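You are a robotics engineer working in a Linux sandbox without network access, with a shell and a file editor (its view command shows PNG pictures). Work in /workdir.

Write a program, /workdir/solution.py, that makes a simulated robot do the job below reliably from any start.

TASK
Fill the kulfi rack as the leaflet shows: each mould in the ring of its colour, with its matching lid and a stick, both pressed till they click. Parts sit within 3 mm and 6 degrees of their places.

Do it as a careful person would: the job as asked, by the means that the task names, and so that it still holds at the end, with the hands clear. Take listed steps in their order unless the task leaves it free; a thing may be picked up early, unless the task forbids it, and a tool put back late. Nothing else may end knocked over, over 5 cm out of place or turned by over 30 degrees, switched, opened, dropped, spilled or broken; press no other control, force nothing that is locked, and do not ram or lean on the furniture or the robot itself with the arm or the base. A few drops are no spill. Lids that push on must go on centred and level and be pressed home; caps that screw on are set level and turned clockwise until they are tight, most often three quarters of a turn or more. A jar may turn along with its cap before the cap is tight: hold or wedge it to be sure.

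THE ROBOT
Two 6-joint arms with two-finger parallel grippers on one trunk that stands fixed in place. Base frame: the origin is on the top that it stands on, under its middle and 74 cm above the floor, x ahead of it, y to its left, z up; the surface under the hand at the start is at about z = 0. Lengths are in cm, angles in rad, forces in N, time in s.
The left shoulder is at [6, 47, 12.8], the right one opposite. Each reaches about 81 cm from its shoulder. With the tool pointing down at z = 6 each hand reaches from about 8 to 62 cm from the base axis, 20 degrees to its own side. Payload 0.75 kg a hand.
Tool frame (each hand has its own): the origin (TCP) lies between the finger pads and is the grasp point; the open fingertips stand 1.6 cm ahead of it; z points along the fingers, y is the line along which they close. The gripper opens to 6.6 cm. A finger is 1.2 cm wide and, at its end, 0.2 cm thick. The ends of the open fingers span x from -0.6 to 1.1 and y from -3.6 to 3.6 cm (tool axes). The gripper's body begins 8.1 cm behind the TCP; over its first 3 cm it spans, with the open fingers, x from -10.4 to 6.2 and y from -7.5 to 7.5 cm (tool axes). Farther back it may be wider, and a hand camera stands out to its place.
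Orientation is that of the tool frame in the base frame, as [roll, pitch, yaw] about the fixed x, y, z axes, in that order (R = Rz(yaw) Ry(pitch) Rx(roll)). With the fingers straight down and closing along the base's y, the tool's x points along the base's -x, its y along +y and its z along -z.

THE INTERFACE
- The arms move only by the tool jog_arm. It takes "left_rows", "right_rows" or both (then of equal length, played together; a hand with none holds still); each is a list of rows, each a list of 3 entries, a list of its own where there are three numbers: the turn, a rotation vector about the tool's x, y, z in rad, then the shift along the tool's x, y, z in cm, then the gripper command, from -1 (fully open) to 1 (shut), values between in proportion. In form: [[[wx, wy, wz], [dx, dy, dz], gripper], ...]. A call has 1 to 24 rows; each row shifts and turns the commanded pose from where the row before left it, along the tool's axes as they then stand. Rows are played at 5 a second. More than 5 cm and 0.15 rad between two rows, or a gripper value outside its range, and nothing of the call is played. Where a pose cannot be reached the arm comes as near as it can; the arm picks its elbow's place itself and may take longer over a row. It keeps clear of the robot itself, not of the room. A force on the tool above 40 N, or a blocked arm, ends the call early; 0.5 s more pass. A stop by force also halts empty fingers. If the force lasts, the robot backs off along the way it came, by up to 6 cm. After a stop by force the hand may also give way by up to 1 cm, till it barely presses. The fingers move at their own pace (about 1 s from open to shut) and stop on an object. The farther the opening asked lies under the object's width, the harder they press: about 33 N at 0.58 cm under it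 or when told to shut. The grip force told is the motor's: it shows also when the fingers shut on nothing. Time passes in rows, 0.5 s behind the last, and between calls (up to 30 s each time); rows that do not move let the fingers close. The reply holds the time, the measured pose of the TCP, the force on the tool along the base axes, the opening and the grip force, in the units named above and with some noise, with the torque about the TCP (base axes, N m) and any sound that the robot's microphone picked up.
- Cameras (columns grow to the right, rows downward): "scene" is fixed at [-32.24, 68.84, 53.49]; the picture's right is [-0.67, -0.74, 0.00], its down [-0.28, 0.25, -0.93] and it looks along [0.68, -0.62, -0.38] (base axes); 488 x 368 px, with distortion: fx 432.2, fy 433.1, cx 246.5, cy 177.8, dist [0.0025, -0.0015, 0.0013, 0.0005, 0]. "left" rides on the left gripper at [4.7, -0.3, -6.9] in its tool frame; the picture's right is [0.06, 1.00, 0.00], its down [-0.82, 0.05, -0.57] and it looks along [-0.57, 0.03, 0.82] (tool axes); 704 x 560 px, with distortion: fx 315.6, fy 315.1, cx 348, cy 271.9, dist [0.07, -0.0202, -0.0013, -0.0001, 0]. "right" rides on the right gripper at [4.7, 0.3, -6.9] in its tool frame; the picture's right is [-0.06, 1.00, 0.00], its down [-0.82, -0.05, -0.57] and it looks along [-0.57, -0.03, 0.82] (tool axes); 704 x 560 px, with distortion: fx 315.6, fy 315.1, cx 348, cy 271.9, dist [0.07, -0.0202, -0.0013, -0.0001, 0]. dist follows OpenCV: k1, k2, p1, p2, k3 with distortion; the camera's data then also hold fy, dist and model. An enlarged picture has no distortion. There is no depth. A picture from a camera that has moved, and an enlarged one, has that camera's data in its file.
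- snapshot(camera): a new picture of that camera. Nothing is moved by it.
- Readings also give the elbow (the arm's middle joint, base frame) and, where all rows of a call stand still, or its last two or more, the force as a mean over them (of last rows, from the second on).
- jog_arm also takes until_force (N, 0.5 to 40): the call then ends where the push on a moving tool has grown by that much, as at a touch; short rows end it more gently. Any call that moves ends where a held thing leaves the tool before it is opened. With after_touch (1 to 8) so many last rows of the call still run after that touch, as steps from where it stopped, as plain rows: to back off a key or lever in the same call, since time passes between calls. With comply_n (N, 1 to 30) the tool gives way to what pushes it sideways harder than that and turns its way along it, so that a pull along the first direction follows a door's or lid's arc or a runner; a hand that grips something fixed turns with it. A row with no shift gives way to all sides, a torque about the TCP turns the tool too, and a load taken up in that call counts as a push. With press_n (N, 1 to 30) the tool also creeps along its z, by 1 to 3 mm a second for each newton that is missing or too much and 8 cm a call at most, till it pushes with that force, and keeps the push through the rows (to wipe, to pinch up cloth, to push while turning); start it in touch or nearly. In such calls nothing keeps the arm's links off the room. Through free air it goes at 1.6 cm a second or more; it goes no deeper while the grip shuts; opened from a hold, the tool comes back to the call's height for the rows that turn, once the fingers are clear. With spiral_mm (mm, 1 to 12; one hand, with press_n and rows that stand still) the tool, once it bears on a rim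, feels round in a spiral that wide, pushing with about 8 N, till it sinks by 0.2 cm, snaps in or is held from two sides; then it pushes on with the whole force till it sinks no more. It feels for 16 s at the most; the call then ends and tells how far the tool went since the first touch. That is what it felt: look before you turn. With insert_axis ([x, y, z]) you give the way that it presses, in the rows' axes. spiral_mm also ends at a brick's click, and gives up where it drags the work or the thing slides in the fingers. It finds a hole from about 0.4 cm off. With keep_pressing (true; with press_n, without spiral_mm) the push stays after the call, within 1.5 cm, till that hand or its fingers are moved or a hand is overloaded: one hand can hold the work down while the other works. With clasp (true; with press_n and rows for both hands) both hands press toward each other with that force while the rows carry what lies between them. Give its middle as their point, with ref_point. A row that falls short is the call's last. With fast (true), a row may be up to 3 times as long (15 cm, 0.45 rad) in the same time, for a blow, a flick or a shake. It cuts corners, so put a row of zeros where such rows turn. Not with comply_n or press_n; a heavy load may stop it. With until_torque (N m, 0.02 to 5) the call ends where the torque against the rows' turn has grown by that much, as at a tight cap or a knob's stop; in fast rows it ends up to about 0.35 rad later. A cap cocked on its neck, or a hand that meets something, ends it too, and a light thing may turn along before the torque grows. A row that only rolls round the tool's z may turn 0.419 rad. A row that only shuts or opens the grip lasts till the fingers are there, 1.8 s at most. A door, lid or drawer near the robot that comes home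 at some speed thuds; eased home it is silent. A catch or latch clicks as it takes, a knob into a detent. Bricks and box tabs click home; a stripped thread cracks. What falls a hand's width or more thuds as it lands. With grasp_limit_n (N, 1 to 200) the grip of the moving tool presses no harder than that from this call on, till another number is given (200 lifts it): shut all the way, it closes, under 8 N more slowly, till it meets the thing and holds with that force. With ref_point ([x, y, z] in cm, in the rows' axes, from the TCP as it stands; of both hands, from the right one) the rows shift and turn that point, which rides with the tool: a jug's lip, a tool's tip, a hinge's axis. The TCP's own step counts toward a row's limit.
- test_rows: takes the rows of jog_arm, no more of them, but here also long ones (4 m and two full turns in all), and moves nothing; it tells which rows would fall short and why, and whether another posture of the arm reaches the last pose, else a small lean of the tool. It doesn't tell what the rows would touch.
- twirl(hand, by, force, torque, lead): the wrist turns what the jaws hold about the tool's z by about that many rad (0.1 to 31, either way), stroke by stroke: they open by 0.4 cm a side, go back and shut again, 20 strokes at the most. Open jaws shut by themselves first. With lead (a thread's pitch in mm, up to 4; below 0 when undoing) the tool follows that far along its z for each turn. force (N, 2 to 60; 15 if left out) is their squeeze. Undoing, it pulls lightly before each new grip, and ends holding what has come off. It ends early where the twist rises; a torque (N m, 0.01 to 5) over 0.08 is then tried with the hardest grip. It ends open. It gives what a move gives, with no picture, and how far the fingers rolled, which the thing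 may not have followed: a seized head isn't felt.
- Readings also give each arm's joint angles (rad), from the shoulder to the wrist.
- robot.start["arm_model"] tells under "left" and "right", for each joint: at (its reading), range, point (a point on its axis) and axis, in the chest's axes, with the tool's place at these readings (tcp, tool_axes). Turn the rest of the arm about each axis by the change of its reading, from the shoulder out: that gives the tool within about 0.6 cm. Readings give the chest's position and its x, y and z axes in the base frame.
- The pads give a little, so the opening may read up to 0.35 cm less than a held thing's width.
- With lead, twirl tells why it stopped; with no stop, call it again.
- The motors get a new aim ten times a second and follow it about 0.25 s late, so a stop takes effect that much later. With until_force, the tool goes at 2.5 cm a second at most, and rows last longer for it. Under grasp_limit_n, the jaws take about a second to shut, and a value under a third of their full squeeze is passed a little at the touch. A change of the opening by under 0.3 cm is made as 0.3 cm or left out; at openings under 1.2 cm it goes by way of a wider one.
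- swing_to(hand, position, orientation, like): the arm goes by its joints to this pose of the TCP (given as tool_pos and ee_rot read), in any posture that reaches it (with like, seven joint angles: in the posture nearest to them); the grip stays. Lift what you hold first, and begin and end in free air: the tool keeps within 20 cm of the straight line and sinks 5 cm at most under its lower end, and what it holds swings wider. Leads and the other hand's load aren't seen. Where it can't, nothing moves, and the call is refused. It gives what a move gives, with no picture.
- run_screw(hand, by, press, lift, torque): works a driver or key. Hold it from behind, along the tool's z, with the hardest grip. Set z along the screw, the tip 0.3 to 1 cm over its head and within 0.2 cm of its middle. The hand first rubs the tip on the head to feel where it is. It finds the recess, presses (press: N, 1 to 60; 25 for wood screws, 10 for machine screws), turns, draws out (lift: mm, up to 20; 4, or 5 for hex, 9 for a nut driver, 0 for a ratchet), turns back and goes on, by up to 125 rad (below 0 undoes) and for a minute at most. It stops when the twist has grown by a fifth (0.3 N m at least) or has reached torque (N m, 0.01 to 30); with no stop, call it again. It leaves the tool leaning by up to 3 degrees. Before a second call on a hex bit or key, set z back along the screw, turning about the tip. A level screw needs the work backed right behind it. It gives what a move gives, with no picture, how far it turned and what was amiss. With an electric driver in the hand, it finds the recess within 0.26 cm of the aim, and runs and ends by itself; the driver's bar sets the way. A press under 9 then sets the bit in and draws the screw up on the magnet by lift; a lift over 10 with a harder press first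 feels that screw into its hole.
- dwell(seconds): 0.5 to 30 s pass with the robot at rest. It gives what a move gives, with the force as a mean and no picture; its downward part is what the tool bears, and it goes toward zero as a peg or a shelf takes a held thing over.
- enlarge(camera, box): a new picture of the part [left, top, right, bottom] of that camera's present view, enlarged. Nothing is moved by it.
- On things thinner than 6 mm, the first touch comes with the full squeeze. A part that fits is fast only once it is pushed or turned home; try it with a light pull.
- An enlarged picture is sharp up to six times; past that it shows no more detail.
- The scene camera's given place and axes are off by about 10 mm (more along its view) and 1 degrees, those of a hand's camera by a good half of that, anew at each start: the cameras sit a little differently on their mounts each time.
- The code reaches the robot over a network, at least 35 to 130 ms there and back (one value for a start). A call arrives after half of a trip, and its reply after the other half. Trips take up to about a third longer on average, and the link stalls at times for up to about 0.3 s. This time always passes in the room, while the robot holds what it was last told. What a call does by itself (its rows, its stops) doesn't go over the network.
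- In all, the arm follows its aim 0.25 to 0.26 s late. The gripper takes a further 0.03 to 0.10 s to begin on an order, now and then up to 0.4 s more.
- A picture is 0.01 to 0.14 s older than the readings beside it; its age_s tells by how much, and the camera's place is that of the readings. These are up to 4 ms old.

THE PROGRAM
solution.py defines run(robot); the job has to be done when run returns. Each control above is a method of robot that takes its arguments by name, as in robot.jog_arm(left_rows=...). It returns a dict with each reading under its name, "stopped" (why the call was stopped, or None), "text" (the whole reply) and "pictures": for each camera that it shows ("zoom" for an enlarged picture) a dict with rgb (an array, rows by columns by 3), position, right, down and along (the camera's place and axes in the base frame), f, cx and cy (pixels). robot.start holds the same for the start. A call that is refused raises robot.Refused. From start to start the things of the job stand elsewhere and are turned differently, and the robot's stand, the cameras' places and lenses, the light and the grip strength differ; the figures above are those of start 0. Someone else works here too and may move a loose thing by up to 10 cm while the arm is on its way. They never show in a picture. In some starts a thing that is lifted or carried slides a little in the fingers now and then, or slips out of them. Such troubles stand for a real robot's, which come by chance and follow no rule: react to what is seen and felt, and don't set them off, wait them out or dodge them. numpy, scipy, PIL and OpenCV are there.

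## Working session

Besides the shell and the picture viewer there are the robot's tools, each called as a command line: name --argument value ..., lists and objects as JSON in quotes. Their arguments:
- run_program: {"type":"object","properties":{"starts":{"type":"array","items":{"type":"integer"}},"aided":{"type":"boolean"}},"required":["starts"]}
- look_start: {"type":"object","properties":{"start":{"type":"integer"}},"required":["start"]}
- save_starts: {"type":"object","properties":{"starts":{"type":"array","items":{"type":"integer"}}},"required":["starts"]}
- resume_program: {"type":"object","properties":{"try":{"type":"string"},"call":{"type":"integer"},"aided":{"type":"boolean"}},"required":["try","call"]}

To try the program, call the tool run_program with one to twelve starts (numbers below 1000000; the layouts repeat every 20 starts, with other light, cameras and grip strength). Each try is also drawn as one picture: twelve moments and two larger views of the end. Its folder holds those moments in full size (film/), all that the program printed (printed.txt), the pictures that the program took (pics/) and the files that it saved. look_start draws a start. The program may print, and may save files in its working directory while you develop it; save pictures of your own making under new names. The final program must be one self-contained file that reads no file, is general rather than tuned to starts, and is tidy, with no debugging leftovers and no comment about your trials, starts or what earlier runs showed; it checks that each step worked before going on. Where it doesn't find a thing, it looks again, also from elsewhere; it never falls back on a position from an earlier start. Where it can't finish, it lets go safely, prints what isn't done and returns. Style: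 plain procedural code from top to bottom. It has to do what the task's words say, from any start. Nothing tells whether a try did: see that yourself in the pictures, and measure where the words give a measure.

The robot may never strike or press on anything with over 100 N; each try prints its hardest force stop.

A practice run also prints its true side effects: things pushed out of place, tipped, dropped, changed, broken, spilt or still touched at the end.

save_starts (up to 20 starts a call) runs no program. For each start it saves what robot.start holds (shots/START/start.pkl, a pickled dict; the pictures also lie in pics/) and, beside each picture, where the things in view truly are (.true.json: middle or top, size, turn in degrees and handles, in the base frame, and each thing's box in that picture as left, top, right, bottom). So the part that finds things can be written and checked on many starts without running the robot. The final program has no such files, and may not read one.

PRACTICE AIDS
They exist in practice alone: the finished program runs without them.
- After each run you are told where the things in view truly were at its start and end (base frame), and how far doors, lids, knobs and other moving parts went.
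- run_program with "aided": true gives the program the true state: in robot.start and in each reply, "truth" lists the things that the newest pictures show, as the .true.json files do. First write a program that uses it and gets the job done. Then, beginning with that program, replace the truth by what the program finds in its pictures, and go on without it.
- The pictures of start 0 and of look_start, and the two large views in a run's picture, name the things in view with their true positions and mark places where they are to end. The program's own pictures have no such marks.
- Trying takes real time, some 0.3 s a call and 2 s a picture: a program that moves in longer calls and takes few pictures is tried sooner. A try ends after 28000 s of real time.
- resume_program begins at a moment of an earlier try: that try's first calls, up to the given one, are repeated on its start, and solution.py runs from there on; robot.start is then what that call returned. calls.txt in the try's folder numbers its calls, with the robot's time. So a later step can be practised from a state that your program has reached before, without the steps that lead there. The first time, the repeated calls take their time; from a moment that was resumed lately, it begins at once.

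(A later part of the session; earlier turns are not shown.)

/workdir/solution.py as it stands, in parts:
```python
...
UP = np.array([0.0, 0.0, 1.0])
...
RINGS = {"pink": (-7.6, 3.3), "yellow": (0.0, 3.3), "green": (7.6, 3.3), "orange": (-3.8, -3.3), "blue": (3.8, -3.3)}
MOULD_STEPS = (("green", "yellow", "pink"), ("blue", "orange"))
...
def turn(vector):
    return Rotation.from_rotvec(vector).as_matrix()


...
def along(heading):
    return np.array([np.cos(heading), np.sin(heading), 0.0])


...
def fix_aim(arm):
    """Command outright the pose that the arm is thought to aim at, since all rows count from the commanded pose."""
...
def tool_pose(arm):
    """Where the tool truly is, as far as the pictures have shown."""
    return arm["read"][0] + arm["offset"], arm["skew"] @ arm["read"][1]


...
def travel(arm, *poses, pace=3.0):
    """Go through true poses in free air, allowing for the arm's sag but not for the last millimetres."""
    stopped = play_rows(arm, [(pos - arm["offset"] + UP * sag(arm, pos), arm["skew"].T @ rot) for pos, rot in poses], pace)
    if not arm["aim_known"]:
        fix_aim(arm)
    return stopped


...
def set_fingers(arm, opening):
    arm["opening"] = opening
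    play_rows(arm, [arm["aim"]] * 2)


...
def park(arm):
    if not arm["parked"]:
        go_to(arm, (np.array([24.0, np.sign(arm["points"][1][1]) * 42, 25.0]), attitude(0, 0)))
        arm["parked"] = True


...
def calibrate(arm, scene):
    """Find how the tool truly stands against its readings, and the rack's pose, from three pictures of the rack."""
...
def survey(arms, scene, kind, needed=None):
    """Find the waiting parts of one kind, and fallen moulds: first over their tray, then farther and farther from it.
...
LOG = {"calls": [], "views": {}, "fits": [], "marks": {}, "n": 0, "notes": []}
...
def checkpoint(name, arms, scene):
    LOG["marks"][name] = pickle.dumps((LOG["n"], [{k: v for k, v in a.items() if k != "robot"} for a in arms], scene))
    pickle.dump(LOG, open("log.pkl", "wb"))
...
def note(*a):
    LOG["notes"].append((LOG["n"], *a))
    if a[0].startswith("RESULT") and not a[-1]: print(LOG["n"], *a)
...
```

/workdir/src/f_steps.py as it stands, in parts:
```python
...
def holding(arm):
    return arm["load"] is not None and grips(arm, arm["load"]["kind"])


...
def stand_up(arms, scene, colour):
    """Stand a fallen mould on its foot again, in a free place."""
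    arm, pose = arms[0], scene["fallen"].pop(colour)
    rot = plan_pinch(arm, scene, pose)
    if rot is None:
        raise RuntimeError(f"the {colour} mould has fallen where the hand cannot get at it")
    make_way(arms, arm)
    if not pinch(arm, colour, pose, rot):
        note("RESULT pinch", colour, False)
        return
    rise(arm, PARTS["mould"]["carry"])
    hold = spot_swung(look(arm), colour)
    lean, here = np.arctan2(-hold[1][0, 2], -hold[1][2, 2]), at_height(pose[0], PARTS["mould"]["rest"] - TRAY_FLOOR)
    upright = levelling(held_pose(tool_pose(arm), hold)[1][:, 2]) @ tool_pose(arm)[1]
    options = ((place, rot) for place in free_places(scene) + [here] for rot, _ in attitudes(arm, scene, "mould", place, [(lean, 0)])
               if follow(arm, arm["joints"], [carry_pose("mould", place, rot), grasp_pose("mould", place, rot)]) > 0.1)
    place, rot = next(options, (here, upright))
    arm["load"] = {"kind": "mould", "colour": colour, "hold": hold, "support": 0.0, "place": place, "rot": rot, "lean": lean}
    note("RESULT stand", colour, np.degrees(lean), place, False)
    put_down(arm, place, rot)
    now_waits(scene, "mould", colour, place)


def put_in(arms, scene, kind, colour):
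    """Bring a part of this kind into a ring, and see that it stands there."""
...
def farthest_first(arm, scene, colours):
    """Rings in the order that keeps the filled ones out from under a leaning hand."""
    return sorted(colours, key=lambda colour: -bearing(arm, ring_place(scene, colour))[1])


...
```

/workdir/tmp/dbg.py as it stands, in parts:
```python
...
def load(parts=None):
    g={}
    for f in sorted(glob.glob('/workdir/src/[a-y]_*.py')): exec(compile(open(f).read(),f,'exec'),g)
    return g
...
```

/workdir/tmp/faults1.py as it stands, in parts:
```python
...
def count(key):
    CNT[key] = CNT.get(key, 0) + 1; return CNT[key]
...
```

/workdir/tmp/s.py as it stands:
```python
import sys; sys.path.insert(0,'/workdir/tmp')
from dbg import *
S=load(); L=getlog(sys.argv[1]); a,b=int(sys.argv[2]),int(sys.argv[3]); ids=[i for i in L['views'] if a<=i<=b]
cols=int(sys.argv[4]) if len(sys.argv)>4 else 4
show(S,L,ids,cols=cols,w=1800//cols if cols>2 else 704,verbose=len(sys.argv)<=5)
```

```bash
cd /workdir; python3 tmp/n.py 032_start317 44 90 "blue k" all | cut -c1-200 | head -64; python3 tmp/s.py 032_start317 50 75 4 q
```

```text
44 swing_to
45 l 1 [21.01 33.95 26.97] [ 0. -1.  3.] 6.6   ['travel', 'go_to']
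46 dwell
47 snap ['look_from', 'survey'] mould_[22.14 17.73 10.26][-1. -2.]:0.32 mould_[26.37 13.23  3.08][57. -7.]:0.15
      T [('blm', [37.9, 54.8, 2.6], 95)]
48 l 4 [33.69 34.17 26.74] [-3.  2. -3.] 6.6   ['travel', 'go_to']
49 dwell
50 snap ['look_from', 'survey'] mould_[35.8  52.34 10.35][ 0. -0.]:0.28 mould_[39.71 59.46  2.29][28. 50.]:0.91
      T [('blm', [37.9, 54.8, 2.6], 95)]
51 l 9 [40.11 60.6  20.51] [-6. -2. -4.] 6.6   ['travel', 'go_to']
52 l 9 [40.2  60.51 12.67] [0. 1. 4.] 6.6   ['step_to', 'settle']
53 snap ['pinch', 'stand_up'] mould_[39.63 58.78  2.16][28. 50.]:0.88
      T [('blm', [37.9, 54.8, 2.6], 95)]
54 l 5 [40.01 59.32  8.58] [1. 0. 3.] 6.6   ['step_to', 'settle']
55 snap ['pinch', 'stand_up'] mould_[39.84 58.79  2.09][28. 49.]:0.88
      T [('blm', [37.9, 54.8, 2.6], 95)]
56 l 3 [40.05 59.09  6.04] [1. 1. 2.] 6.6   ['step_to', 'settle']
57 snap ['pinch', 'stand_up'] mould_[39.97 58.85  2.05][28. 49.]:0.86
      T [('blm', [37.9, 54.8, 2.6], 95)]
58 l 1 [40.27 59.1   6.1 ] [-4. -2.  1.] 6.6   ['step_to', 'settle']
59 snap ['pinch', 'stand_up'] mould_[39.94 58.85  2.11][28. 49.]:0.86
      T [('blm', [37.9, 54.8, 2.6], 95)]
60 l 5 [39.76 58.57  2.52] [1. 0. 3.] 6.6   ['step_to', 'settle']
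61 l 1 [39.93 58.77  2.64] [-5. -3.  0.] 6.6   ['step_to', 'settle']
62 snap ['pinch', 'stand_up'] mould_[40.12 58.84  2.2 ][28. 49.]:0.58
      T [('blm', [37.9, 54.8, 2.6], 95)]
63 l 1 [40.06 58.71  2.7 ] [-5. -1. -0.] 6.6   ['step_to', 'settle']
64 l 2 [40.19 58.74  2.77] [-4. -2.  0.] 4.34   ['pinch', 'stand_up']
65 l 10 [40.26 58.72 11.41] [ 2.  1. -4.] 4.34   ['step_to', 'pinch']
66 l 2 [40.21 58.77 11.49] [ 1.  0. -5.] 4.3   ['pinch', 'stand_up']
67 l 4 [40.23 58.81 22.28] [ 1.  1. -5.] 4.3   ['travel', 'rise']
68 snap ['stand_up', 'put_in'] mould_[39.77 58.01 21.85][7. 8.]:0.71
      T [('blm', [39.6, 57.5, 17.0], 8)]
69 l 10 [39.41 45.51 22.77] [ 7. -1.  1.] 4.3   ['travel', 'put_down']
70 snap ['look_past_load', 'put_down'] mould_[38.56 45.54 22.14][ 1. -0.]:0.91
      T [('blm', [38.7, 45.4, 17.2], 1)]
71 l 12 [39.48 45.47 12.02] [ 1. -1.  2.] 4.3   ['step_to', 'settle']
72 l 1 [39.86 45.42 11.86] [-6.  0. -2.] 4.3   ['step_to', 'settle']
73 l 1 [39.82 45.52 11.79] [0. 0. 2.] 4.3   ['step_to', 'settle']
74 l 1 [39.69 45.55 11.17] [ 0. -1.  1.] 4.3   ['step_to', 'lower'] lower mould blue 0.4 [-0.08  0.07  0.02]
75 l 1 [39.78 45.5  10.83] [0. 0. 5.] 4.3   ['step_to', 'lower'] lower mould blue 0.0 [0.01 0.02 0.08]
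76 l 1 [40.01 45.48 10.75] [ 3.  0. 10.] 4.3   ['step_to', 'lower'] lower mould blue -0.2 [ 0.25 -0.    0.19]
77 l 2 [40.05 45.49 10.75] [3. 0. 2.] 5.5   ['set_fingers', 'let_go']
78 l 4 [40.02 45.46 14.84] [ 2. -0. -4.] 5.5   ['step_to', 'withdraw']
79 l 2 [39.85 45.46 19.24] [ 1.  0. -4.] 6.59   ['travel', 'rise']
80 l 1 [39.28 45.45 22.56] [ 1. -0. -2.] 6.59   ['travel', 'go_to']
81 l 4 [38.97 45.55 14.52] [ 1. -1.  3.] 6.59   ['step_to', 'close_in']
82 snap ['close_in', 'take'] mould_[39.08 45.56 10.12][ 2. -0.]:0.79 mould_[39.08 45.56 10.11][ 2. -0.]:0.82
      T [('blm', [39.2, 45.4, 5.3], 0)]
83 l 4 [39.39 45.5  11.51] [ 0. -0.  4.] 6.59   ['step_to', 'settle']
84 snap ['close_in', 'take'] mould_[39.2  45.54 10.14][ 2. -0.]:0.80 mould_[39.21 45.54 10.14][ 2. -0.]:0.81
      T [('blm', [39.2, 45.4, 5.3], 0)]
85 l 2 [39.5  45.57  9.97] [1. 0. 3.] 6.59   ['step_to', 'settle']
86 snap ['close_in', 'take'] mould_[39.26 45.5  10.13][ 2. -0.]:0.92 mould_[39.26 45.5  10.13][ 2. -0.]:0.92
      T [('blm', [39.2, 45.4, 5.3], 0)]
87 l 1 [39.67 45.57  9.97] [-4.  1. -0.] 6.59   ['step_to', 'settle']
88 l 2 [39.67 45.54  9.97] [-2.  1. -1.] 4.28   ['set_fingers', 'take']
89 l 4 [39.78 45.49 15.06] [ 2.  0. -4.] 4.28   ['step_to', 'lift']
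90 l 3 [39.64 45.47 22.33] [ 2. -0. -5.] 4.28   ['travel', 'lift']
```

```bash
cd /workdir; python3 - <<'E'
def rep(p,a,b):
    s=open(p).read(); assert s.count(a)==1,(p,a); open(p,'w').write(s.replace(a,b))
rep('src/f_steps.py','''    note("RESULT stand", colour, np.degrees(lean), place, False)''','''    note("RESULT stand", colour, "lean", round(np.degrees(lean)), "slid", ((np.array([0.37, 0, 0.6]) - hold[0]) @ hold[1][:, 2] + 0.6).round(2), place, False)''')
E
cat > tmp/faults2.py <<'E'

# ---- fault injection: moulds let fall during the lift
_lift = lift; DROPPED = set(); RNG = np.random.default_rng(int(time.time() * 1000) % 100000)
def lift(arm):
    _lift(arm); load = arm["load"]
    if load and load["colour"] not in DROPPED and holding(arm) and RNG.uniform() < CHANCE:
        DROPPED.add(load["colour"]); pos, rot = tool_pose(arm); way = RNG.uniform(0, 2 * np.pi)
        travel(arm, (pos - UP * RNG.uniform(2, 7), turn(along(way) * 0.16) @ rot))
        print(LOG["n"], "FAULT drop", load["colour"]); set_fingers(arm, 6.6); arm["robot"].dwell(seconds=1.0)
CHANCE = 0.6
def fill_rack(arms, scene):
    left, right = arms
    for arm in arms: fix_aim(arm)
    park(right); calibrate(left, scene); survey(arms, scene, "mould")
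    scene["trays"] += [np.array([42.0, -24, 5.0])]
    checkpoint("surveyed", arms, scene)
    for group in MOULD_STEPS:
        for colour in farthest_first(left, scene, group):
            put_in(arms, scene, "mould", colour)
    for c in RINGS: scene["levels"][c] = 3; scene["clicked"] |= {("lid", c), ("stick", c)}
E
python3 tmp/build.py dev; cat tmp/faults2.py >> solution.py
```

```text
(no output)
```

run_program --starts '[401,402,403,404,405,406]' --aided true

```text
start 401: the program ran to its end; ended at 315 s after 288 calls; force stops 0; side effects: none; picture: runs/033_start401/film.png
truly, at the start (base frame, cm): kulfi rack middle [38.3, 6.9, 2.8], turned -17.0 degrees; pink kulfi mould middle [25.3, 30.7, 5.3], turned -91.0 degrees; yellow kulfi mould middle [38.6, 40.9, 5.3], turned -91.0 degrees; green kulfi mould middle [42.3, 30.3, 5.3], turned -91.0 degrees; orange kulfi mould middle [33.8, 30.5, 5.3], turned -91.0 degrees; blue kulfi mould middle [29.6, 41.1, 5.3], turned -91.0 degrees; pink mould lid middle [38.8, -16.2, 1.2], turned -94.0 degrees; kulfi stick middle [24.3, -22.2, 4.9], turned -94.0 degrees; yellow mould lid middle [25.9, -8.9, 1.2], turned -94.0 degrees; kulfi stick middle [29.1, -22.5, 4.9], turned -94.0 degrees; green mould lid middle [29.8, -15.6, 1.2], turned -94.0 degrees; kulfi stick middle [33.9, -22.8, 4.9], turned -94.0 degrees; orange mould lid middle [43.5, -10.0, 1.2], turned -94.0 degrees; kulfi stick middle [38.6, -23.1, 4.9], turned -94.0 degrees; blue mould lid middle [34.7, -9.5, 1.2], turned -94.0 degrees; kulfi stick middle [43.4, -23.4, 4.9], turned -94.0 degrees
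truly, at the end (base frame, cm): kulfi rack middle [38.3, 6.9, 2.8], turned -17.0 degrees; pink kulfi mould middle [32.1, 12.3, 5.8], turned -101.0 degrees; yellow kulfi mould middle [39.3, 10.0, 5.8], turned -123.0 degrees; green kulfi mould middle [46.5, 7.9, 5.8], turned -110.0 degrees; orange kulfi mould middle [33.7, 4.8, 5.8], turned -117.0 degrees; blue kulfi mould middle [41.0, 2.6, 5.8], turned -127.0 degrees; pink mould lid middle [38.8, -16.2, 1.2], turned -94.0 degrees; kulfi stick middle [24.3, -22.2, 4.9], turned -94.0 degrees; yellow mould lid middle [25.9, -8.9, 1.2], turned -94.0 degrees; kulfi stick middle [29.1, -22.5, 4.9], turned -94.0 degrees; green mould lid middle [29.8, -15.6, 1.2], turned -94.0 degrees; kulfi stick middle [33.9, -22.8, 4.9], turned -94.0 degrees; orange mould lid middle [43.5, -10.0, 1.2], turned -94.0 degrees; kulfi stick middle [38.6, -23.1, 4.9], turned -94.0 degrees; blue mould lid middle [34.7, -9.5, 1.2], turned -94.0 degrees; kulfi stick middle [43.4, -23.4, 4.9], turned -94.0 degrees
77 FAULT drop yellow
81 RESULT put in mould yellow False
165 FAULT drop pink
169 RESULT put in mould pink False
251 FAULT drop orange
255 RESULT put in mould orange False
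The rack is filled, and all lids and sticks have clicked.
cpu 46 calls 288

start 402: the program ran to its end; ended at 191 s after 168 calls; force stops 0; side effects: none; picture: runs/033_start402/film.png
truly, at the start (base frame, cm): kulfi rack middle [33.5, 11.3, 2.8], turned -29.0 degrees; pink kulfi mould middle [24.5, 31.0, 5.3], turned -90.0 degrees; yellow kulfi mould middle [37.5, 41.5, 5.3], turned -90.0 degrees; green kulfi mould middle [41.5, 31.0, 5.3], turned -90.0 degrees; orange kulfi mould middle [33.0, 31.0, 5.3], turned -90.0 degrees; blue kulfi mould middle [28.5, 41.5, 5.3], turned -90.0 degrees; pink mould lid middle [37.2, -18.5, 1.2], turned -93.0 degrees; kulfi stick middle [22.8, -24.7, 4.9], turned -93.0 degrees; yellow mould lid middle [24.2, -11.5, 1.2], turned -93.0 degrees; kulfi stick middle [27.6, -24.9, 4.9], turned -93.0 degrees; green mould lid middle [28.2, -18.0, 1.2], turned -93.0 degrees; kulfi stick middle [32.4, -25.1, 4.9], turned -93.0 degrees; orange mould lid middle [41.8, -12.3, 1.2], turned -93.0 degrees; kulfi stick middle [37.2, -25.4, 4.9], turned -93.0 degrees; blue mould lid middle [33.0, -11.9, 1.2], turned -93.0 degrees; kulfi stick middle [42.0, -25.6, 4.9], turned -93.0 degrees
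truly, at the end (base frame, cm): kulfi rack middle [33.5, 11.3, 2.8], turned -29.0 degrees; pink kulfi mould middle [23.4, 21.7, 2.5], turned 156.0 degrees; yellow kulfi mould middle [35.1, 14.2, 5.8], turned -128.0 degrees; green kulfi mould middle [41.9, 10.4, 5.8], turned -153.0 degrees; orange kulfi mould middle [33.0, 31.0, 5.3], turned -90.0 degrees; blue kulfi mould middle [28.5, 41.5, 5.3], turned -90.0 degrees; pink mould lid middle [37.2, -18.5, 1.2], turned -93.0 degrees; kulfi stick middle [22.8, -24.7, 4.9], turned -93.0 degrees; yellow mould lid middle [24.2, -11.5, 1.2], turned -93.0 degrees; kulfi stick middle [27.6, -24.9, 4.9], turned -93.0 degrees; green mould lid middle [28.2, -18.0, 1.2], turned -93.0 degrees; kulfi stick middle [32.4, -25.1, 4.9], turned -93.0 degrees; orange mould lid middle [41.8, -12.3, 1.2], turned -93.0 degrees; kulfi stick middle [37.2, -25.4, 4.9], turned -93.0 degrees; blue mould lid middle [33.0, -11.9, 1.2], turned -93.0 degrees; kulfi stick middle [42.0, -25.6, 4.9], turned -93.0 degrees
37 FAULT drop green
41 RESULT put in mould green False
65 RESULT stand green lean 0 slid 0.07 [41.52 31.07 10.1 ] False
160 FAULT drop pink
164 RESULT put in mould pink False
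Stopped: the pink mould has fallen where the hand cannot get at it.
Not done: pink ring: no mould; orange ring: no mould; blue ring: no mould; pink ring: no lid; yellow ring: no lid; green ring: no lid; orange ring: no lid; blue ring: no lid; pink ring: no stick; yellow ring: no stick; green ring: no stick; orange ring: no stick; blue ring: no stick
cpu 19 calls 168

start 403: the program ran to its end; ended at 484 s after 351 calls; force stops 0; side effects: none; picture: runs/033_start403/film.png
truly, at the start (base frame, cm): kulfi rack middle [32.5, 12.7, 2.8], turned -162.0 degrees; pink kulfi mould middle [24.5, 31.0, 5.3], turned -90.0 degrees; yellow kulfi mould middle [37.5, 41.5, 5.3], turned -90.0 degrees; green kulfi mould middle [41.5, 31.0, 5.3], turned -90.0 degrees; orange kulfi mould middle [33.0, 31.0, 5.3], turned -90.0 degrees; blue kulfi mould middle [28.5, 41.5, 5.3], turned -90.0 degrees; pink mould lid middle [37.5, -18.9, 1.2], turned -90.0 degrees; kulfi stick middle [23.4, -25.9, 4.9], turned -90.0 degrees; yellow mould lid middle [24.1, -12.6, 1.2], turned -90.0 degrees; kulfi stick middle [28.2, -25.9, 4.9], turned -90.0 degrees; green mould lid middle [28.5, -19.0, 1.2], turned -90.0 degrees; kulfi stick middle [33.0, -25.8, 4.9], turned -90.0 degrees; orange mould lid middle [41.7, -12.5, 1.2], turned -90.0 degrees; kulfi stick middle [37.8, -25.8, 4.9], turned -90.0 degrees; blue mould lid middle [32.9, -12.5, 1.2], turned -90.0 degrees; kulfi stick middle [42.6, -25.8, 4.9], turned -90.0 degrees
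truly, at the end (base frame, cm): kulfi rack middle [32.5, 12.7, 2.8], turned -162.0 degrees; pink kulfi mould middle [40.8, 11.8, 5.8], turned -90.0 degrees; yellow kulfi mould middle [33.5, 9.5, 5.8], turned -134.0 degrees; green kulfi mould middle [26.4, 7.2, 5.8], turned -129.0 degrees; orange kulfi mould middle [35.2, 16.9, 5.8], turned -128.0 degrees; blue kulfi mould middle [23.8, 50.9, 2.6], turned -167.0 degrees; pink mould lid middle [37.5, -18.9, 1.2], turned -90.0 degrees; kulfi stick middle [23.4, -25.9, 4.9], turned -90.0 degrees; yellow mould lid middle [24.1, -12.6, 1.2], turned -90.0 degrees; kulfi stick middle [28.2, -25.9, 4.9], turned -90.0 degrees; green mould lid middle [28.5, -19.0, 1.2], turned -90.0 degrees; kulfi stick middle [33.0, -25.8, 4.9], turned -90.0 degrees; orange mould lid middle [41.7, -12.5, 1.2], turned -90.0 degrees; kulfi stick middle [37.8, -25.8, 4.9], turned -90.0 degrees; blue mould lid middle [32.9, -12.5, 1.2], turned -90.0 degrees; kulfi stick middle [42.6, -25.8, 4.9], turned -90.0 degrees
41 FAULT drop pink
45 RESULT put in mould pink False
158 FAULT drop orange
162 RESULT put in mould orange False
168 RESULT pinch orange False
190 RESULT stand orange lean -36 slid -0.14 [42.03 31.66 10.1 ] False
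252 FAULT drop blue
256 RESULT put in mould blue False
262 RESULT pinch blue False
269 RESULT pinch blue False
276 RESULT pinch blue False
283 RESULT pinch blue False
290 RESULT pinch blue False
297 RESULT pinch blue False
304 RESULT pinch blue False
311 RESULT pinch blue False
318 RESULT pinch blue False
325 RESULT pinch blue False
332 RESULT pinch blue False
339 RESULT pinch blue False
346 RESULT pinch blue False
Stopped: the mould for the blue ring could not be set in.
Not done: blue ring: no mould; pink ring: no lid; yellow ring: no lid; green ring: no lid; orange ring: no lid; blue ring: no lid; pink ring: no stick; yellow ring: no stick; green ring: no stick; orange ring: no stick; blue ring: no stick
cpu 38 calls 351

start 404: the program ran to its end; ended at 835 s after 645 calls; force stops 1, the hardest at 43 N; side effects: none; picture: runs/033_start404/film.png
truly, at the start (base frame, cm): kulfi rack middle [37.8, 5.7, 2.8], turned 84.0 degrees; pink kulfi mould middle [26.4, 25.0, 5.3], turned -88.0 degrees; yellow kulfi mould middle [39.0, 36.0, 5.3], turned -88.0 degrees; green kulfi mould middle [43.4, 25.6, 5.3], turned -88.0 degrees; orange kulfi mould middle [34.9, 25.3, 5.3], turned -88.0 degrees; blue kulfi mould middle [30.0, 35.6, 5.3], turned -88.0 degrees; pink mould lid middle [37.6, -22.4, 1.2], turned -92.0 degrees; kulfi stick middle [23.3, -28.9, 4.9], turned -92.0 degrees; yellow mould lid middle [24.5, -15.6, 1.2], turned -92.0 degrees; kulfi stick middle [28.0, -29.0, 4.9], turned -92.0 degrees; green mould lid middle [28.6, -22.2, 1.2], turned -92.0 degrees; kulfi stick middle [32.8, -29.2, 4.9], turned -92.0 degrees; orange mould lid middle [42.1, -16.2, 1.2], turned -92.0 degrees; kulfi stick middle [37.6, -29.3, 4.9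], turned -92.0 degrees; blue mould lid middle [33.3, -15.9, 1.2], turned -92.0 degrees; kulfi stick middle [42.4, -29.5, 4.9], turned -92.0 degrees
truly, at the end (base frame, cm): kulfi rack middle [37.8, 5.7, 2.8], turned 84.0 degrees; pink kulfi mould middle [33.8, -1.6, 5.8], turned -127.0 degrees; yellow kulfi mould middle [34.7, 6.0, 5.8], turned -128.0 degrees; green kulfi mould middle [35.3, 13.7, 5.8], turned -104.0 degrees; orange kulfi mould middle [28.2, 28.3, 2.3], turned -124.0 degrees; blue kulfi mould middle [30.6, 35.7, 5.3], turned -87.0 degrees; pink mould lid middle [37.6, -22.4, 1.2], turned -92.0 degrees; kulfi stick middle [23.3, -28.9, 4.9], turned -92.0 degrees; yellow mould lid middle [24.5, -15.6, 1.2], turned -92.0 degrees; kulfi stick middle [28.0, -29.0, 4.9], turned -92.0 degrees; green mould lid middle [28.6, -22.2, 1.2], turned -92.0 degrees; kulfi stick middle [32.8, -29.2, 4.9], turned -92.0 degrees; orange mould lid middle [42.1, -16.2, 1.2], turned -92.0 degrees; kulfi stick middle [37.6, -29.3, 4.9], turned -92.0 degrees; blue mould lid middle [33.3, -15.9, 1.2], turned -92.0 degrees; kulfi stick middle [42.4, -29.5, 4.9], turned -92.0 degrees
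39 FAULT drop pink
43 RESULT put in mould pink False
98 FAULT drop yellow
102 RESULT put in mould yellow False
STOP 123 stopped in row 4 (left hand): the held thing left the tool; the commanded pose is now the measured one ['step_to:251', 'lift:1151', 'lift:1611', 'take:1195']
125 RESULT put in mould yellow False
185 FAULT drop green
189 RESULT put in mould green False
239 FAULT drop orange
243 RESULT put in mould orange False
STOP 258 stopped in row 4 (left hand): the force on the tool passed its limit at 43 N (the readings are from after the stop); the commanded pose is now the measured one ['step_to:251', 'settle:261', 'pinch:1359', 'stand_up:1380']
STOP 262 stopped in row 10 (left hand): the held thing left the tool; the commanded pose is now the measured one ['step_to:251', 'pinch:1366', 'stand_up:1380', 'put_in:1401']
264 RESULT pinch orange False
293 RESULT pinch orange False
326 RESULT pinch orange False
357 RESULT pinch orange False
388 RESULT pinch orange False
419 RESULT pinch orange False
450 RESULT pinch orange False
481 RESULT pinch orange False
512 RESULT pinch orange False
543 RESULT pinch orange False
575 RESULT pinch orange False
607 RESULT pinch orange False
638 RESULT pinch orange False
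Stopped: the mould for the orange ring could not be set in.
Not done: orange ring: no mould; blue ring: no mould; pink ring: no lid; yellow ring: no lid; green ring: no lid; orange ring: no lid; blue ring: no lid; pink ring: no stick; yellow ring: no stick; green ring: no stick; orange ring: no stick; blue ring: no stick
cpu 59 calls 645

start 405: the program ran to its end; ended at 54 s after 43 calls; force stops 0; side effects: none; picture: runs/033_start405/film.png
truly, at the start (base frame, cm): kulfi rack middle [36.4, 8.3, 2.8], turned 101.0 degrees; pink kulfi mould middle [23.9, 29.6, 5.3], turned -89.0 degrees; yellow kulfi mould middle [36.7, 40.3, 5.3], turned -89.0 degrees; green kulfi mould middle [40.9, 29.9, 5.3], turned -89.0 degrees; orange kulfi mould middle [32.4, 29.8, 5.3], turned -89.0 degrees; blue kulfi mould middle [27.7, 40.2, 5.3], turned -89.0 degrees; pink mould lid middle [38.8, -17.7, 1.2], turned -91.0 degrees; kulfi stick middle [24.6, -24.3, 4.9], turned -91.0 degrees; yellow mould lid middle [25.7, -11.0, 1.2], turned -91.0 degrees; kulfi stick middle [29.4, -24.4, 4.9], turned -91.0 degrees; green mould lid middle [29.8, -17.5, 1.2], turned -91.0 degrees; kulfi stick middle [34.2, -24.5, 4.9], turned -91.0 degrees; orange mould lid middle [43.3, -11.4, 1.2], turned -91.0 degrees; kulfi stick middle [39.0, -24.6, 4.9], turned -91.0 degrees; blue mould lid middle [34.5, -11.2, 1.2], turned -91.0 degrees; kulfi stick middle [43.8, -24.7, 4.9], turned -91.0 degrees
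truly, at the end (base frame, cm): kulfi rack middle [36.4, 8.3, 2.8], turned 101.0 degrees; pink kulfi mould middle [26.9, 22.2, 2.5], turned -128.0 degrees; yellow kulfi mould middle [36.7, 40.3, 5.3], turned -89.0 degrees; green kulfi mould middle [40.9, 29.9, 5.3], turned -89.0 degrees; orange kulfi mould middle [32.4, 29.8, 5.3], turned -89.0 degrees; blue kulfi mould middle [27.7, 40.2, 5.3], turned -89.0 degrees; pink mould lid middle [38.8, -17.7, 1.2], turned -91.0 degrees; kulfi stick middle [24.6, -24.3, 4.9], turned -91.0 degrees; yellow mould lid middle [25.7, -11.0, 1.2], turned -91.0 degrees; kulfi stick middle [29.4, -24.4, 4.9], turned -91.0 degrees; green mould lid middle [29.8, -17.5, 1.2], turned -91.0 degrees; orange mould lid middle [43.3, -11.4, 1.2], turned -91.0 degrees; blue mould lid middle [34.5, -11.2, 1.2], turned -91.0 degrees; kulfi stick middle [43.8, -24.7, 4.9], turned -91.0 degrees; teal t-shirt middle [36.1, -45.2, 3.2], its own corners (two of the hem, then the upper outer ends) [[36.5, -53.1, 0.1], [35.7, -45.9, 0.1], [45.9, -40.3, 0.1], [28.4, -50.7, 0.1]], the middle of its top edge [38.3, -36.8, 0.5], 20% lying open; steel mould tray middle [32.3, 35.3, 0.7], turned -89.0 degrees
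35 FAULT drop pink
39 RESULT put in mould pink False
Stopped: the pink mould has fallen where the hand cannot get at it.
Not done: pink ring: no mould; yellow ring: no mould; green ring: no mould; orange ring: no mould; blue ring: no mould; pink ring: no lid; yellow ring: no lid; green ring: no lid; orange ring: no lid; blue ring: no lid; pink ring: no stick; yellow ring: no stick; green ring: no stick; orange ring: no stick; blue ring: no stick
cpu 10 calls 43

start 406: the program ran to its end; ended at 149 s after 137 calls; force stops 0; side effects: none; picture: runs/033_start406/film.png
truly, at the start (base frame, cm): kulfi rack middle [26.5, 11.1, 2.8], turned 161.0 degrees; pink kulfi mould middle [25.5, 29.7, 5.3], turned -88.0 degrees; yellow kulfi mould middle [38.1, 40.7, 5.3], turned -88.0 degrees; green kulfi mould middle [42.4, 30.3, 5.3], turned -88.0 degrees; orange kulfi mould middle [33.9, 30.0, 5.3], turned -88.0 degrees; blue kulfi mould middle [29.1, 40.4, 5.3], turned -88.0 degrees; pink mould lid middle [38.2, -15.7, 1.2], turned -91.0 degrees; kulfi stick middle [23.9, -22.3, 4.9], turned -91.0 degrees; yellow mould lid middle [25.0, -9.0, 1.2], turned -91.0 degrees; kulfi stick middle [28.7, -22.4, 4.9], turned -91.0 degrees; green mould lid middle [29.2, -15.5, 1.2], turned -91.0 degrees; kulfi stick middle [33.5, -22.5, 4.9], turned -91.0 degrees; orange mould lid middle [42.6, -9.4, 1.2], turned -91.0 degrees; kulfi stick middle [38.3, -22.6, 4.9], turned -91.0 degrees; blue mould lid middle [33.8, -9.2, 1.2], turned -91.0 degrees; kulfi stick middle [43.1, -22.7, 4.9], turned -91.0 degrees
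truly, at the end (base frame, cm): kulfi rack middle [26.5, 11.1, 2.8], turned 161.0 degrees; pink kulfi mould middle [32.6, 5.6, 5.8], turned -104.0 degrees; yellow kulfi mould middle [25.4, 8.1, 5.8], turned -139.0 degrees; green kulfi mould middle [37.5, 18.6, 1.9], turned -142.0 degrees; orange kulfi mould middle [33.9, 30.0, 5.3], turned -88.0 degrees; blue kulfi mould middle [29.1, 40.4, 5.3], turned -88.0 degrees; pink mould lid middle [38.2, -15.7, 1.2], turned -91.0 degrees; kulfi stick middle [23.9, -22.3, 4.9], turned -91.0 degrees; yellow mould lid middle [25.0, -9.0, 1.2], turned -91.0 degrees; kulfi stick middle [28.7, -22.4, 4.9], turned -91.0 degrees; green mould lid middle [29.2, -15.5, 1.2], turned -91.0 degrees; kulfi stick middle [33.5, -22.5, 4.9], turned -91.0 degrees; orange mould lid middle [42.6, -9.4, 1.2], turned -91.0 degrees; kulfi stick middle [38.3, -22.6, 4.9], turned -91.0 degrees; blue mould lid middle [33.8, -9.2, 1.2], turned -91.0 degrees; kulfi stick middle [43.1, -22.7, 4.9], turned -91.0 degrees
70 FAULT drop yellow
74 RESULT put in mould yellow False
126 FAULT drop green
130 RESULT put in mould green False
Stopped: the green mould has fallen where the hand cannot get at it.
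Not done: green ring: no mould; orange ring: no mould; blue ring: no mould; pink ring: no lid; yellow ring: no lid; green ring: no lid; orange ring: no lid; blue ring: no lid; pink ring: no stick; yellow ring: no stick; green ring: no stick; orange ring: no stick; blue ring: no stick
cpu 16 calls 137
```

```bash
cd /workdir && ls && ls src tmp | head -120 && wc -l src/*.py && md5sum solution.py tmp/final_v7.py
```

```text
pics
runs
shots
solution.py
src
start0
tmp
src:
a_head.py
b_arm.py
c_see.py
c_spot.py
d_plan.py
e_survey.py
f_steps.py
z_dev.py

tmp:
a.png
b.png
b1.py
b2.py
b3.py
b4.py
b5.py
b6.py
b7.py
build.py
c.png
c.py
crop.py
dbg.py
dist.py
faults1.py
faults2.py
final_v7.py
fing.py
geo.py
hands.png
hold
k.py
kin.py
lag.py
lag2.py
mkstick.py
n.py
o0.txt
o1.txt
o2.txt
prof.py
r1.py
r2.py
r3.py
r4.py
r5.py
r6.py
r7.py
r8.py
rack.py
s.py
scenes0.png
scenes1.png
shape.py
sm.py
sp.pkl
src_v1
src_v2
src_v3
src_v4
src_v5
src_v6
src_v7
st.py
t1.py
t10.py
t11.py
t12.py
t13.py
t14.py
t15.py
t16.py
t17.py
t18.py
t19.py
t2.py
t20.py
t21.py
t22.py
t23.py
t3.py
t30.py
t31.py
t32.py
t33.py
t4.py
t40.py
t41.py
t42.py
t43.py
t44.py
t45.py
t5.py
t50.py
t51.py
t52.py
t53.py
t54.py
t6.py
t7.py
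t8.py
t9.py
v.py
vis.py
x1.py
x2.py
  113 src/a_head.py
  182 src/b_arm.py
  389 src/c_see.py
  110 src/c_spot.py
  195 src/d_plan.py
  129 src/e_survey.py
  426 src/f_steps.py
   57 src/z_dev.py
 1601 total
b88cd58251cb26948936a2b527acb1a4  solution.py
04f143a839f03905b0d06f255f326b70  tmp/final_v7.py
```

```bash
cd /workdir && cat src/a_head.py src/b_arm.py
```

```text
"""Fill the kulfi rack: moulds into their rings, then lids, then sticks.

Lengths are in cm and angles in rad. A pose is a pair (position, rotation matrix) in the base frame.
"""
import cv2
import numpy as np
from scipy.spatial.transform import Rotation

UP = np.array([0.0, 0.0, 1.0])
EYE = np.eye(3)

# Hue and its tolerance, in degrees.
HUES = {"pink": (335, 22), "yellow": (46, 10), "green": (120, 35), "orange": (20, 10), "blue": (215, 16)}

# The rack: ring centres on its top plate, and the leaflet's two groups of moulds.
RINGS = {"pink": (-7.6, 3.3), "yellow": (0.0, 3.3), "green": (7.6, 3.3), "orange": (-3.8, -3.3), "blue": (3.8, -3.3)}
MOULD_STEPS = (("green", "yellow", "pink"), ("blue", "orange"))
RACK_TOP, RING_OUTER, RING_INNER = 5.6, 2.89, 2.09
SEAT, BLOCK_TOP, TRAY_FLOOR, SAFE_HEIGHT = 10.55, 5.0, 0.5, 20.0

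# What looks like a part farther ahead than this is a drawing on the leaflet.
FARTHEST = 55.0

# Convex sections of the parts as (height, radius), from a mould's rim, a lid's lower edge, a stick's flange.
MOULD = ((-9.7, 1.35), (-1.25, 2.25), (-0.1, 2.25), (0.0, 2.165))
BORE, FILLING, LID_DEPTH = 2.047, -0.59, 0.85
LID = ((0.0, 2.6), (1.13, 2.6), (1.27, 2.53), (1.62, 0.8))
COLLAR = (0.49, 0.8)
FLANGE = ((0.0, 0.85), (0.25, 0.85), (0.55, 0.6))
HANDLE = ((0.55, 0.6), (3.87, 0.65), (4.3, 0.5))
SHAFT = ((-4.5, 0.14), (-4.07, 0.3), (0.0, 0.3))
BODIES = {"mould": (MOULD,), "lid": (LID,), "stick": (SHAFT, FLANGE)}

# For each kind of part: its level in the rack; its height where it waits, when carried and when at home; its radius and its top;
# where it is gripped, along the fingers and up the part; its width there and how far the fingers open for it;
# the heights over that grip by which the open hand comes down, with a look between any two;
# the places (back, up) over its seat that it is brought to after each look; the heights by which it is then lowered;
# and the height below which it must have come to be let go.
PARTS = {
    "mould": {"level": 1, "rest": 10.1, "carry": 23.3, "seat": SEAT, "radius": 2.25, "top": 0.0,
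              "pad": 0.6, "grip": -0.6, "width": 4.5, "open": 6.6, "approach": (4.0, 1.5, 0.0, 0.0),
              "stations": ((0, 12.5), (0, 6.8), (0, 3.0), (0, 1.0)), "descent": (0.4, 0.0, -0.2), "sunk": 0.7},
    "lid": {"level": 2, "rest": 0.4, "carry": 14.5, "seat": SEAT - LID_DEPTH, "radius": 2.6, "top": 1.9,
            "pad": 1.2, "grip": 0.85, "width": 5.2, "open": 6.6, "approach": (8.5, 4.0, 2.0, 2.0, 0.0, 0.0),
            "stations": ((3, 4.0), (0, 2.8), (0, 1.8)), "descent": (1.3, 0.9, 0.5, 0.1, -0.2), "sunk": 0.45},
    "stick": {"level": 3, "rest": 5.0, "carry": 21.0, "seat": SEAT - LID_DEPTH + LID[-1][0], "radius": 0.85, "top": 4.5,
              "pad": 0.9, "grip": 1.8, "width": 1.2, "open": 3.6, "approach": (4.0, 1.5, 0.0, 0.0),
              "stations": ((3, 6.2), (0, 6.2), (0, 5.4)), "descent": (4.8, 4.3, 3.7, 2.8, 1.8, 0.9, 0.4), "sunk": 1.5},
}

# The middle of the fingertips in the tool's axes, and each joint's stiffness in N cm per rad.
FINGERTIP = np.array([0.37, 0.0, 1.63])
STIFFNESS = np.array([60, 240, 250, 12, 70, 10]) * 100.0
JOINTS = [0, 1, 3, 4, 5, 6]
HAND_LENGTH, WRIST_REACH = 20.0, 58.5
# With more lean than this, the hand's camera loses sight of what lies under the fingers.
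MOST_LEAN = np.radians(39)
# Limits on the grip, in N: one that bears a mould but lets it swing, and one that is no limit.
PINCH, FULL_GRIP = 1.5, 200


def turn(vector):
    return Rotation.from_rotvec(vector).as_matrix()


def turn_vector(rot):
    return Rotation.from_matrix(rot).as_rotvec()


def unit(vector):
    return vector / np.linalg.norm(vector, axis=-1, keepdims=True)


def levelling(axis):
    """The least rotation that brings an axis upright."""
    cross = np.cross(axis, UP)
    return turn(cross / max(np.linalg.norm(cross), 1e-9) * np.arctan2(np.linalg.norm(cross), axis[2]))


def lean_of(rot):
    return np.arccos(np.clip(rot[2, 2], -1, 1))


def attitude(heading, lean):
    """The tool pointing down, leaning forward along a heading, its closing line level."""
    return turn(UP * heading) @ turn([0, -lean, 0]) @ np.diag([-1.0, 1.0, -1.0])


def along(heading):
    return np.array([np.cos(heading), np.sin(heading), 0.0])


def at_height(place, height):
    return np.array([place[0], place[1], height], float)


def raised(pose, height):
    return pose[0] + UP * height, pose[1]


def held_pose(tool, hold):
    """A held thing's pose, from the tool's pose and the thing's pose in the tool's axes."""
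    return tool[0] + tool[1] @ hold[0], tool[1] @ hold[1]


def hold_of(tool, thing):
    return tool[1].T @ (thing[0] - tool[0]), tool[1].T @ thing[1]


def circle(height, radius, count=48):
    angle = np.arange(count) * 2 * np.pi / count
    return np.c_[radius * np.cos(angle), radius * np.sin(angle), np.full(count, height)]


# ---------------------------------------------------------------- arms

def make_arm(robot, side):
    """All that is known of one arm: its chain, its last aim and the corrections found by looking."""
    start = robot.start
    model, chest = start["arm_model"][side], np.array(start["chest position"])
    arm = {"robot": robot, "side": side, "zero": np.array(model["at"])[JOINTS],
           "points": np.array(model["point"])[JOINTS] + chest, "axes": unit(np.array(model["axis"])[JOINTS]),
           "range": np.array(model["range"])[JOINTS],
           "home": (np.array(model["tcp"]) + chest, turn(turn_vector(np.array(model["tool_axes"]).T))),
           "skew": EYE, "offset": np.zeros(3), "play": np.zeros(6), "opening": 6.6, "clicks": 0,
           "parked": False, "aim_known": False, "load": None}
    take_readings(arm, start)
    arm["aim"] = arm["read"]
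    arm["mount_given"] = arm["mount"] = hold_of(arm["read"], camera_pose(start["pictures"][side]))
    return arm


def take_readings(arm, reply):
    side = arm["side"]
    arm["read"] = (np.array(reply[side + "_tool_pos"]), Rotation.from_euler("xyz", reply[side + "_ee_rot"]).as_matrix())
    arm["angles"] = list(reply[side + "_joint angles"])
    arm["joints"] = inverse(arm, *arm["read"], np.array(arm["angles"])[JOINTS])
    arm["width"] = reply[side + "_gripper_width"]
    arm["force"] = np.array(reply[side + "_force"])
    arm["clicks"] += "snap" in str(reply.get("heard"))


def fix_aim(arm):
    """Command outright the pose that the arm is thought to aim at, since all rows count from the commanded pose."""
    robot, (pos, rot) = arm["robot"], arm["aim"]
    try:
        take_readings(arm, robot.swing_to(hand=arm["side"], position=pos.tolist(), like=arm["angles"],
                                          orientation=Rotation.from_matrix(rot).as_euler("xyz").tolist()))
        arm["aim_known"] = True
    except robot.Refused:
        arm["aim_known"] = False


def forward(arm, joints):
    """The tool's pose and the Jacobian at these joint angles."""
    rot, shift, axes, points = EYE, np.zeros(3), [], []
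    for axis, point, step in zip(arm["axes"], arm["points"], turn(arm["axes"] * (joints - arm["zero"])[:, None])):
        axes.append(rot @ axis)
        points.append(rot @ point + shift)
        shift, rot = shift + rot @ (point - step @ point), rot @ step
    pos = rot @ arm["home"][0] + shift
    return pos, rot @ arm["home"][1], np.vstack([np.cross(axes, pos - np.array(points)).T, np.transpose(axes)])


def inverse(arm, pos, rot, joints):
    """The joint angles for a pose, found from nearby ones."""
    weight = np.array([1, 1, 1, 20, 20, 20.0])
    for _ in range(25):
        at, facing, jacobian = forward(arm, joints)
        error = np.r_[pos - at, turn_vector(rot @ facing.T)] * weight
        if np.abs(error).max() < 0.002:
            break
        jacobian = jacobian * weight[:, None]
        step = np.linalg.solve(jacobian.T @ jacobian + 0.2 * np.eye(6), jacobian.T @ error)
        joints = joints + step / max(1.0, np.abs(step).max() / 0.4)
    return joints


def bearing(arm, place):
    """The heading and the level distance from an arm's shoulder to a place."""
    way = place[:2] - arm["points"][1][:2]
    return np.arctan2(way[1], way[0]), np.linalg.norm(way)


def dead_band(arm):
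    """Half the play that friction leaves each joint; the shoulder's grows with the reach."""
    return np.array([3.0, 0.28 * bearing(arm, arm["read"][0])[1] - 2, 8.0, 3.0, 4.5, 3.0]) * 1e-3


def tool_pose(arm):
    """Where the tool truly is, as far as the pictures have shown."""
    return arm["read"][0] + arm["offset"], arm["skew"] @ arm["read"][1]


def joint_lag(arm):
    return inverse(arm, *arm["aim"], arm["joints"]) - arm["joints"]


def play_rows(arm, aims, pace=3.0):
    """Lead the commanded pose in straight lines through the given poses; tells whether the arm was stopped."""
    side, rows, (pos, rot) = arm["side"], [], arm["aim"]
    command = float(np.clip(1 - arm["opening"] / 3.3, -1, 1))
    for next_pos, next_rot in aims:
        spin, shift = turn_vector(rot.T @ next_rot), next_pos - pos
        count = int(max(1, np.ceil(np.linalg.norm(shift) / pace), np.ceil(np.linalg.norm(spin) / 0.12)))
        for _ in range(count):
            rows.append([(spin / count).tolist(), (rot.T @ shift / count).tolist(), command])
            rot = rot @ turn(spin / count)
        pos = next_pos
    lag = joint_lag(arm)
    for first in range(0, len(rows), 24):
        reply = arm["robot"].jog_arm(**{side + "_rows": rows[first:first + 24]})
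        take_readings(arm, reply)
        if reply["stopped"]:
            pos, rot = arm["read"]
            break
        if any("out of reach" in key for key in reply):
            (pos, rot, _), arm["aim_known"] = forward(arm, arm["joints"] + lag), False
            break
    arm["aim"], arm["parked"] = (pos, rot), False
    arm["play"] = np.clip(arm["play"] + joint_lag(arm) - lag, -dead_band(arm), dead_band(arm))
    return bool(reply["stopped"])


def sag(arm, place):
    return bearing(arm, place)[1] ** 2 / 2500


def travel(arm, *poses, pace=3.0):
    """Go through true poses in free air, allowing for the arm's sag but not for the last millimetres."""
    stopped = play_rows(arm, [(pos - arm["offset"] + UP * sag(arm, pos), arm["skew"].T @ rot) for pos, rot in poses], pace)
    if not arm["aim_known"]:
        fix_aim(arm)
    return stopped


def step_to(arm, pos, rot, pace=1.0):
    """A short move to a true pose, with each joint led across its dead band; tells whether the tool met something.

    The shoulder sticks and jumps, so it is not turned back for a trifle: the other joints keep the tool over its place.
    """
    band, (at, facing) = dead_band(arm), arm["read"]
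    pos, rot = pos - arm["offset"], arm["skew"].T @ rot
    change = inverse(arm, pos, rot, arm["joints"]) - arm["joints"]
    if change[1] * arm["play"][1] < 0 and abs(change[1]) < 0.5 * band[1]:
        jacobian = forward(arm, arm["joints"])[2] * np.array([1, 1, 0.3, 8, 8, 8])[:, None]
        change = np.insert(np.linalg.lstsq(np.delete(jacobian, 1, 1), jacobian @ change, rcond=None)[0], 1, 0)
        pos, rot, _ = forward(arm, arm["joints"] + change)
    lead = forward(arm, arm["joints"] + change)[2] @ ((band * np.sign(change) - arm["play"]) * np.clip(np.abs(change) / 0.002 - 0.3, 0, 1))
    lag = np.clip(arm["aim"][0] - at, [-0.7, -0.7, -0.4], [0.7, 0.7, 2 * sag(arm, at) + 0.6])
    stopped = play_rows(arm, [(pos + lag + lead[:3], turn(lead[3:]) @ rot @ facing.T @ arm["aim"][1])], pace)
    return stopped or arm["force"][2] > 11


def settle(arm, pos, rot, within=0.08, tries=5):
    """Step to a true pose till the readings agree with it; tells whether the tool met something.

    The height may be off by more, the farther the arm reaches.
    """
    for _ in range(tries):
        if step_to(arm, pos, rot):
            return True
        at, facing = tool_pose(arm)
        level = abs(at[2] - pos[2]) < within + sag(arm, pos) / 5
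        if level and np.linalg.norm((at - pos)[:2]) < within and np.linalg.norm(turn_vector(facing.T @ rot)) < 0.02:
            break
    return False


def set_fingers(arm, opening):
    arm["opening"] = opening
    play_rows(arm, [arm["aim"]] * 2)


def squeeze(arm, limit):
    """Shut the fingers with no more than this force, from now on."""
    arm["opening"] = 0.0
    take_readings(arm, arm["robot"].jog_arm(**{arm["side"] + "_rows": [[[0, 0, 0], [0, 0, 0], 1.0]] * 2}, grasp_limit_n=limit))


def press_home(arm):
    """Push straight down, harder step by step, till a click is heard; then ease off. Tells whether it clicked.

    Each joint is commanded as far beyond its place as its share of the push will bend it, so the tool does not skid.
    """
    (anchor, rot), lag, aside, clicks = arm["read"], joint_lag(arm), np.zeros(3), arm["clicks"]
    for push in (4, 4, *range(8, 57, 4)):
        joints = inverse(arm, np.array([*anchor[:2], arm["read"][0][2]]), rot, arm["joints"])
        aside += 0.8 * (anchor - arm["read"][0]) * [1, 1, 0]
        pos, facing, _ = forward(arm, joints + lag - forward(arm, joints)[2][2] * push / STIFFNESS)
        stopped = play_rows(arm, [(pos + aside, facing)])
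        if stopped or arm["clicks"] > clicks or arm["force"][2] > 34 or anchor[2] - arm["read"][0][2] > 2.0:
            break
    play_rows(arm, [forward(arm, joints + lag)[:2]])
    return arm["clicks"] > clicks
```

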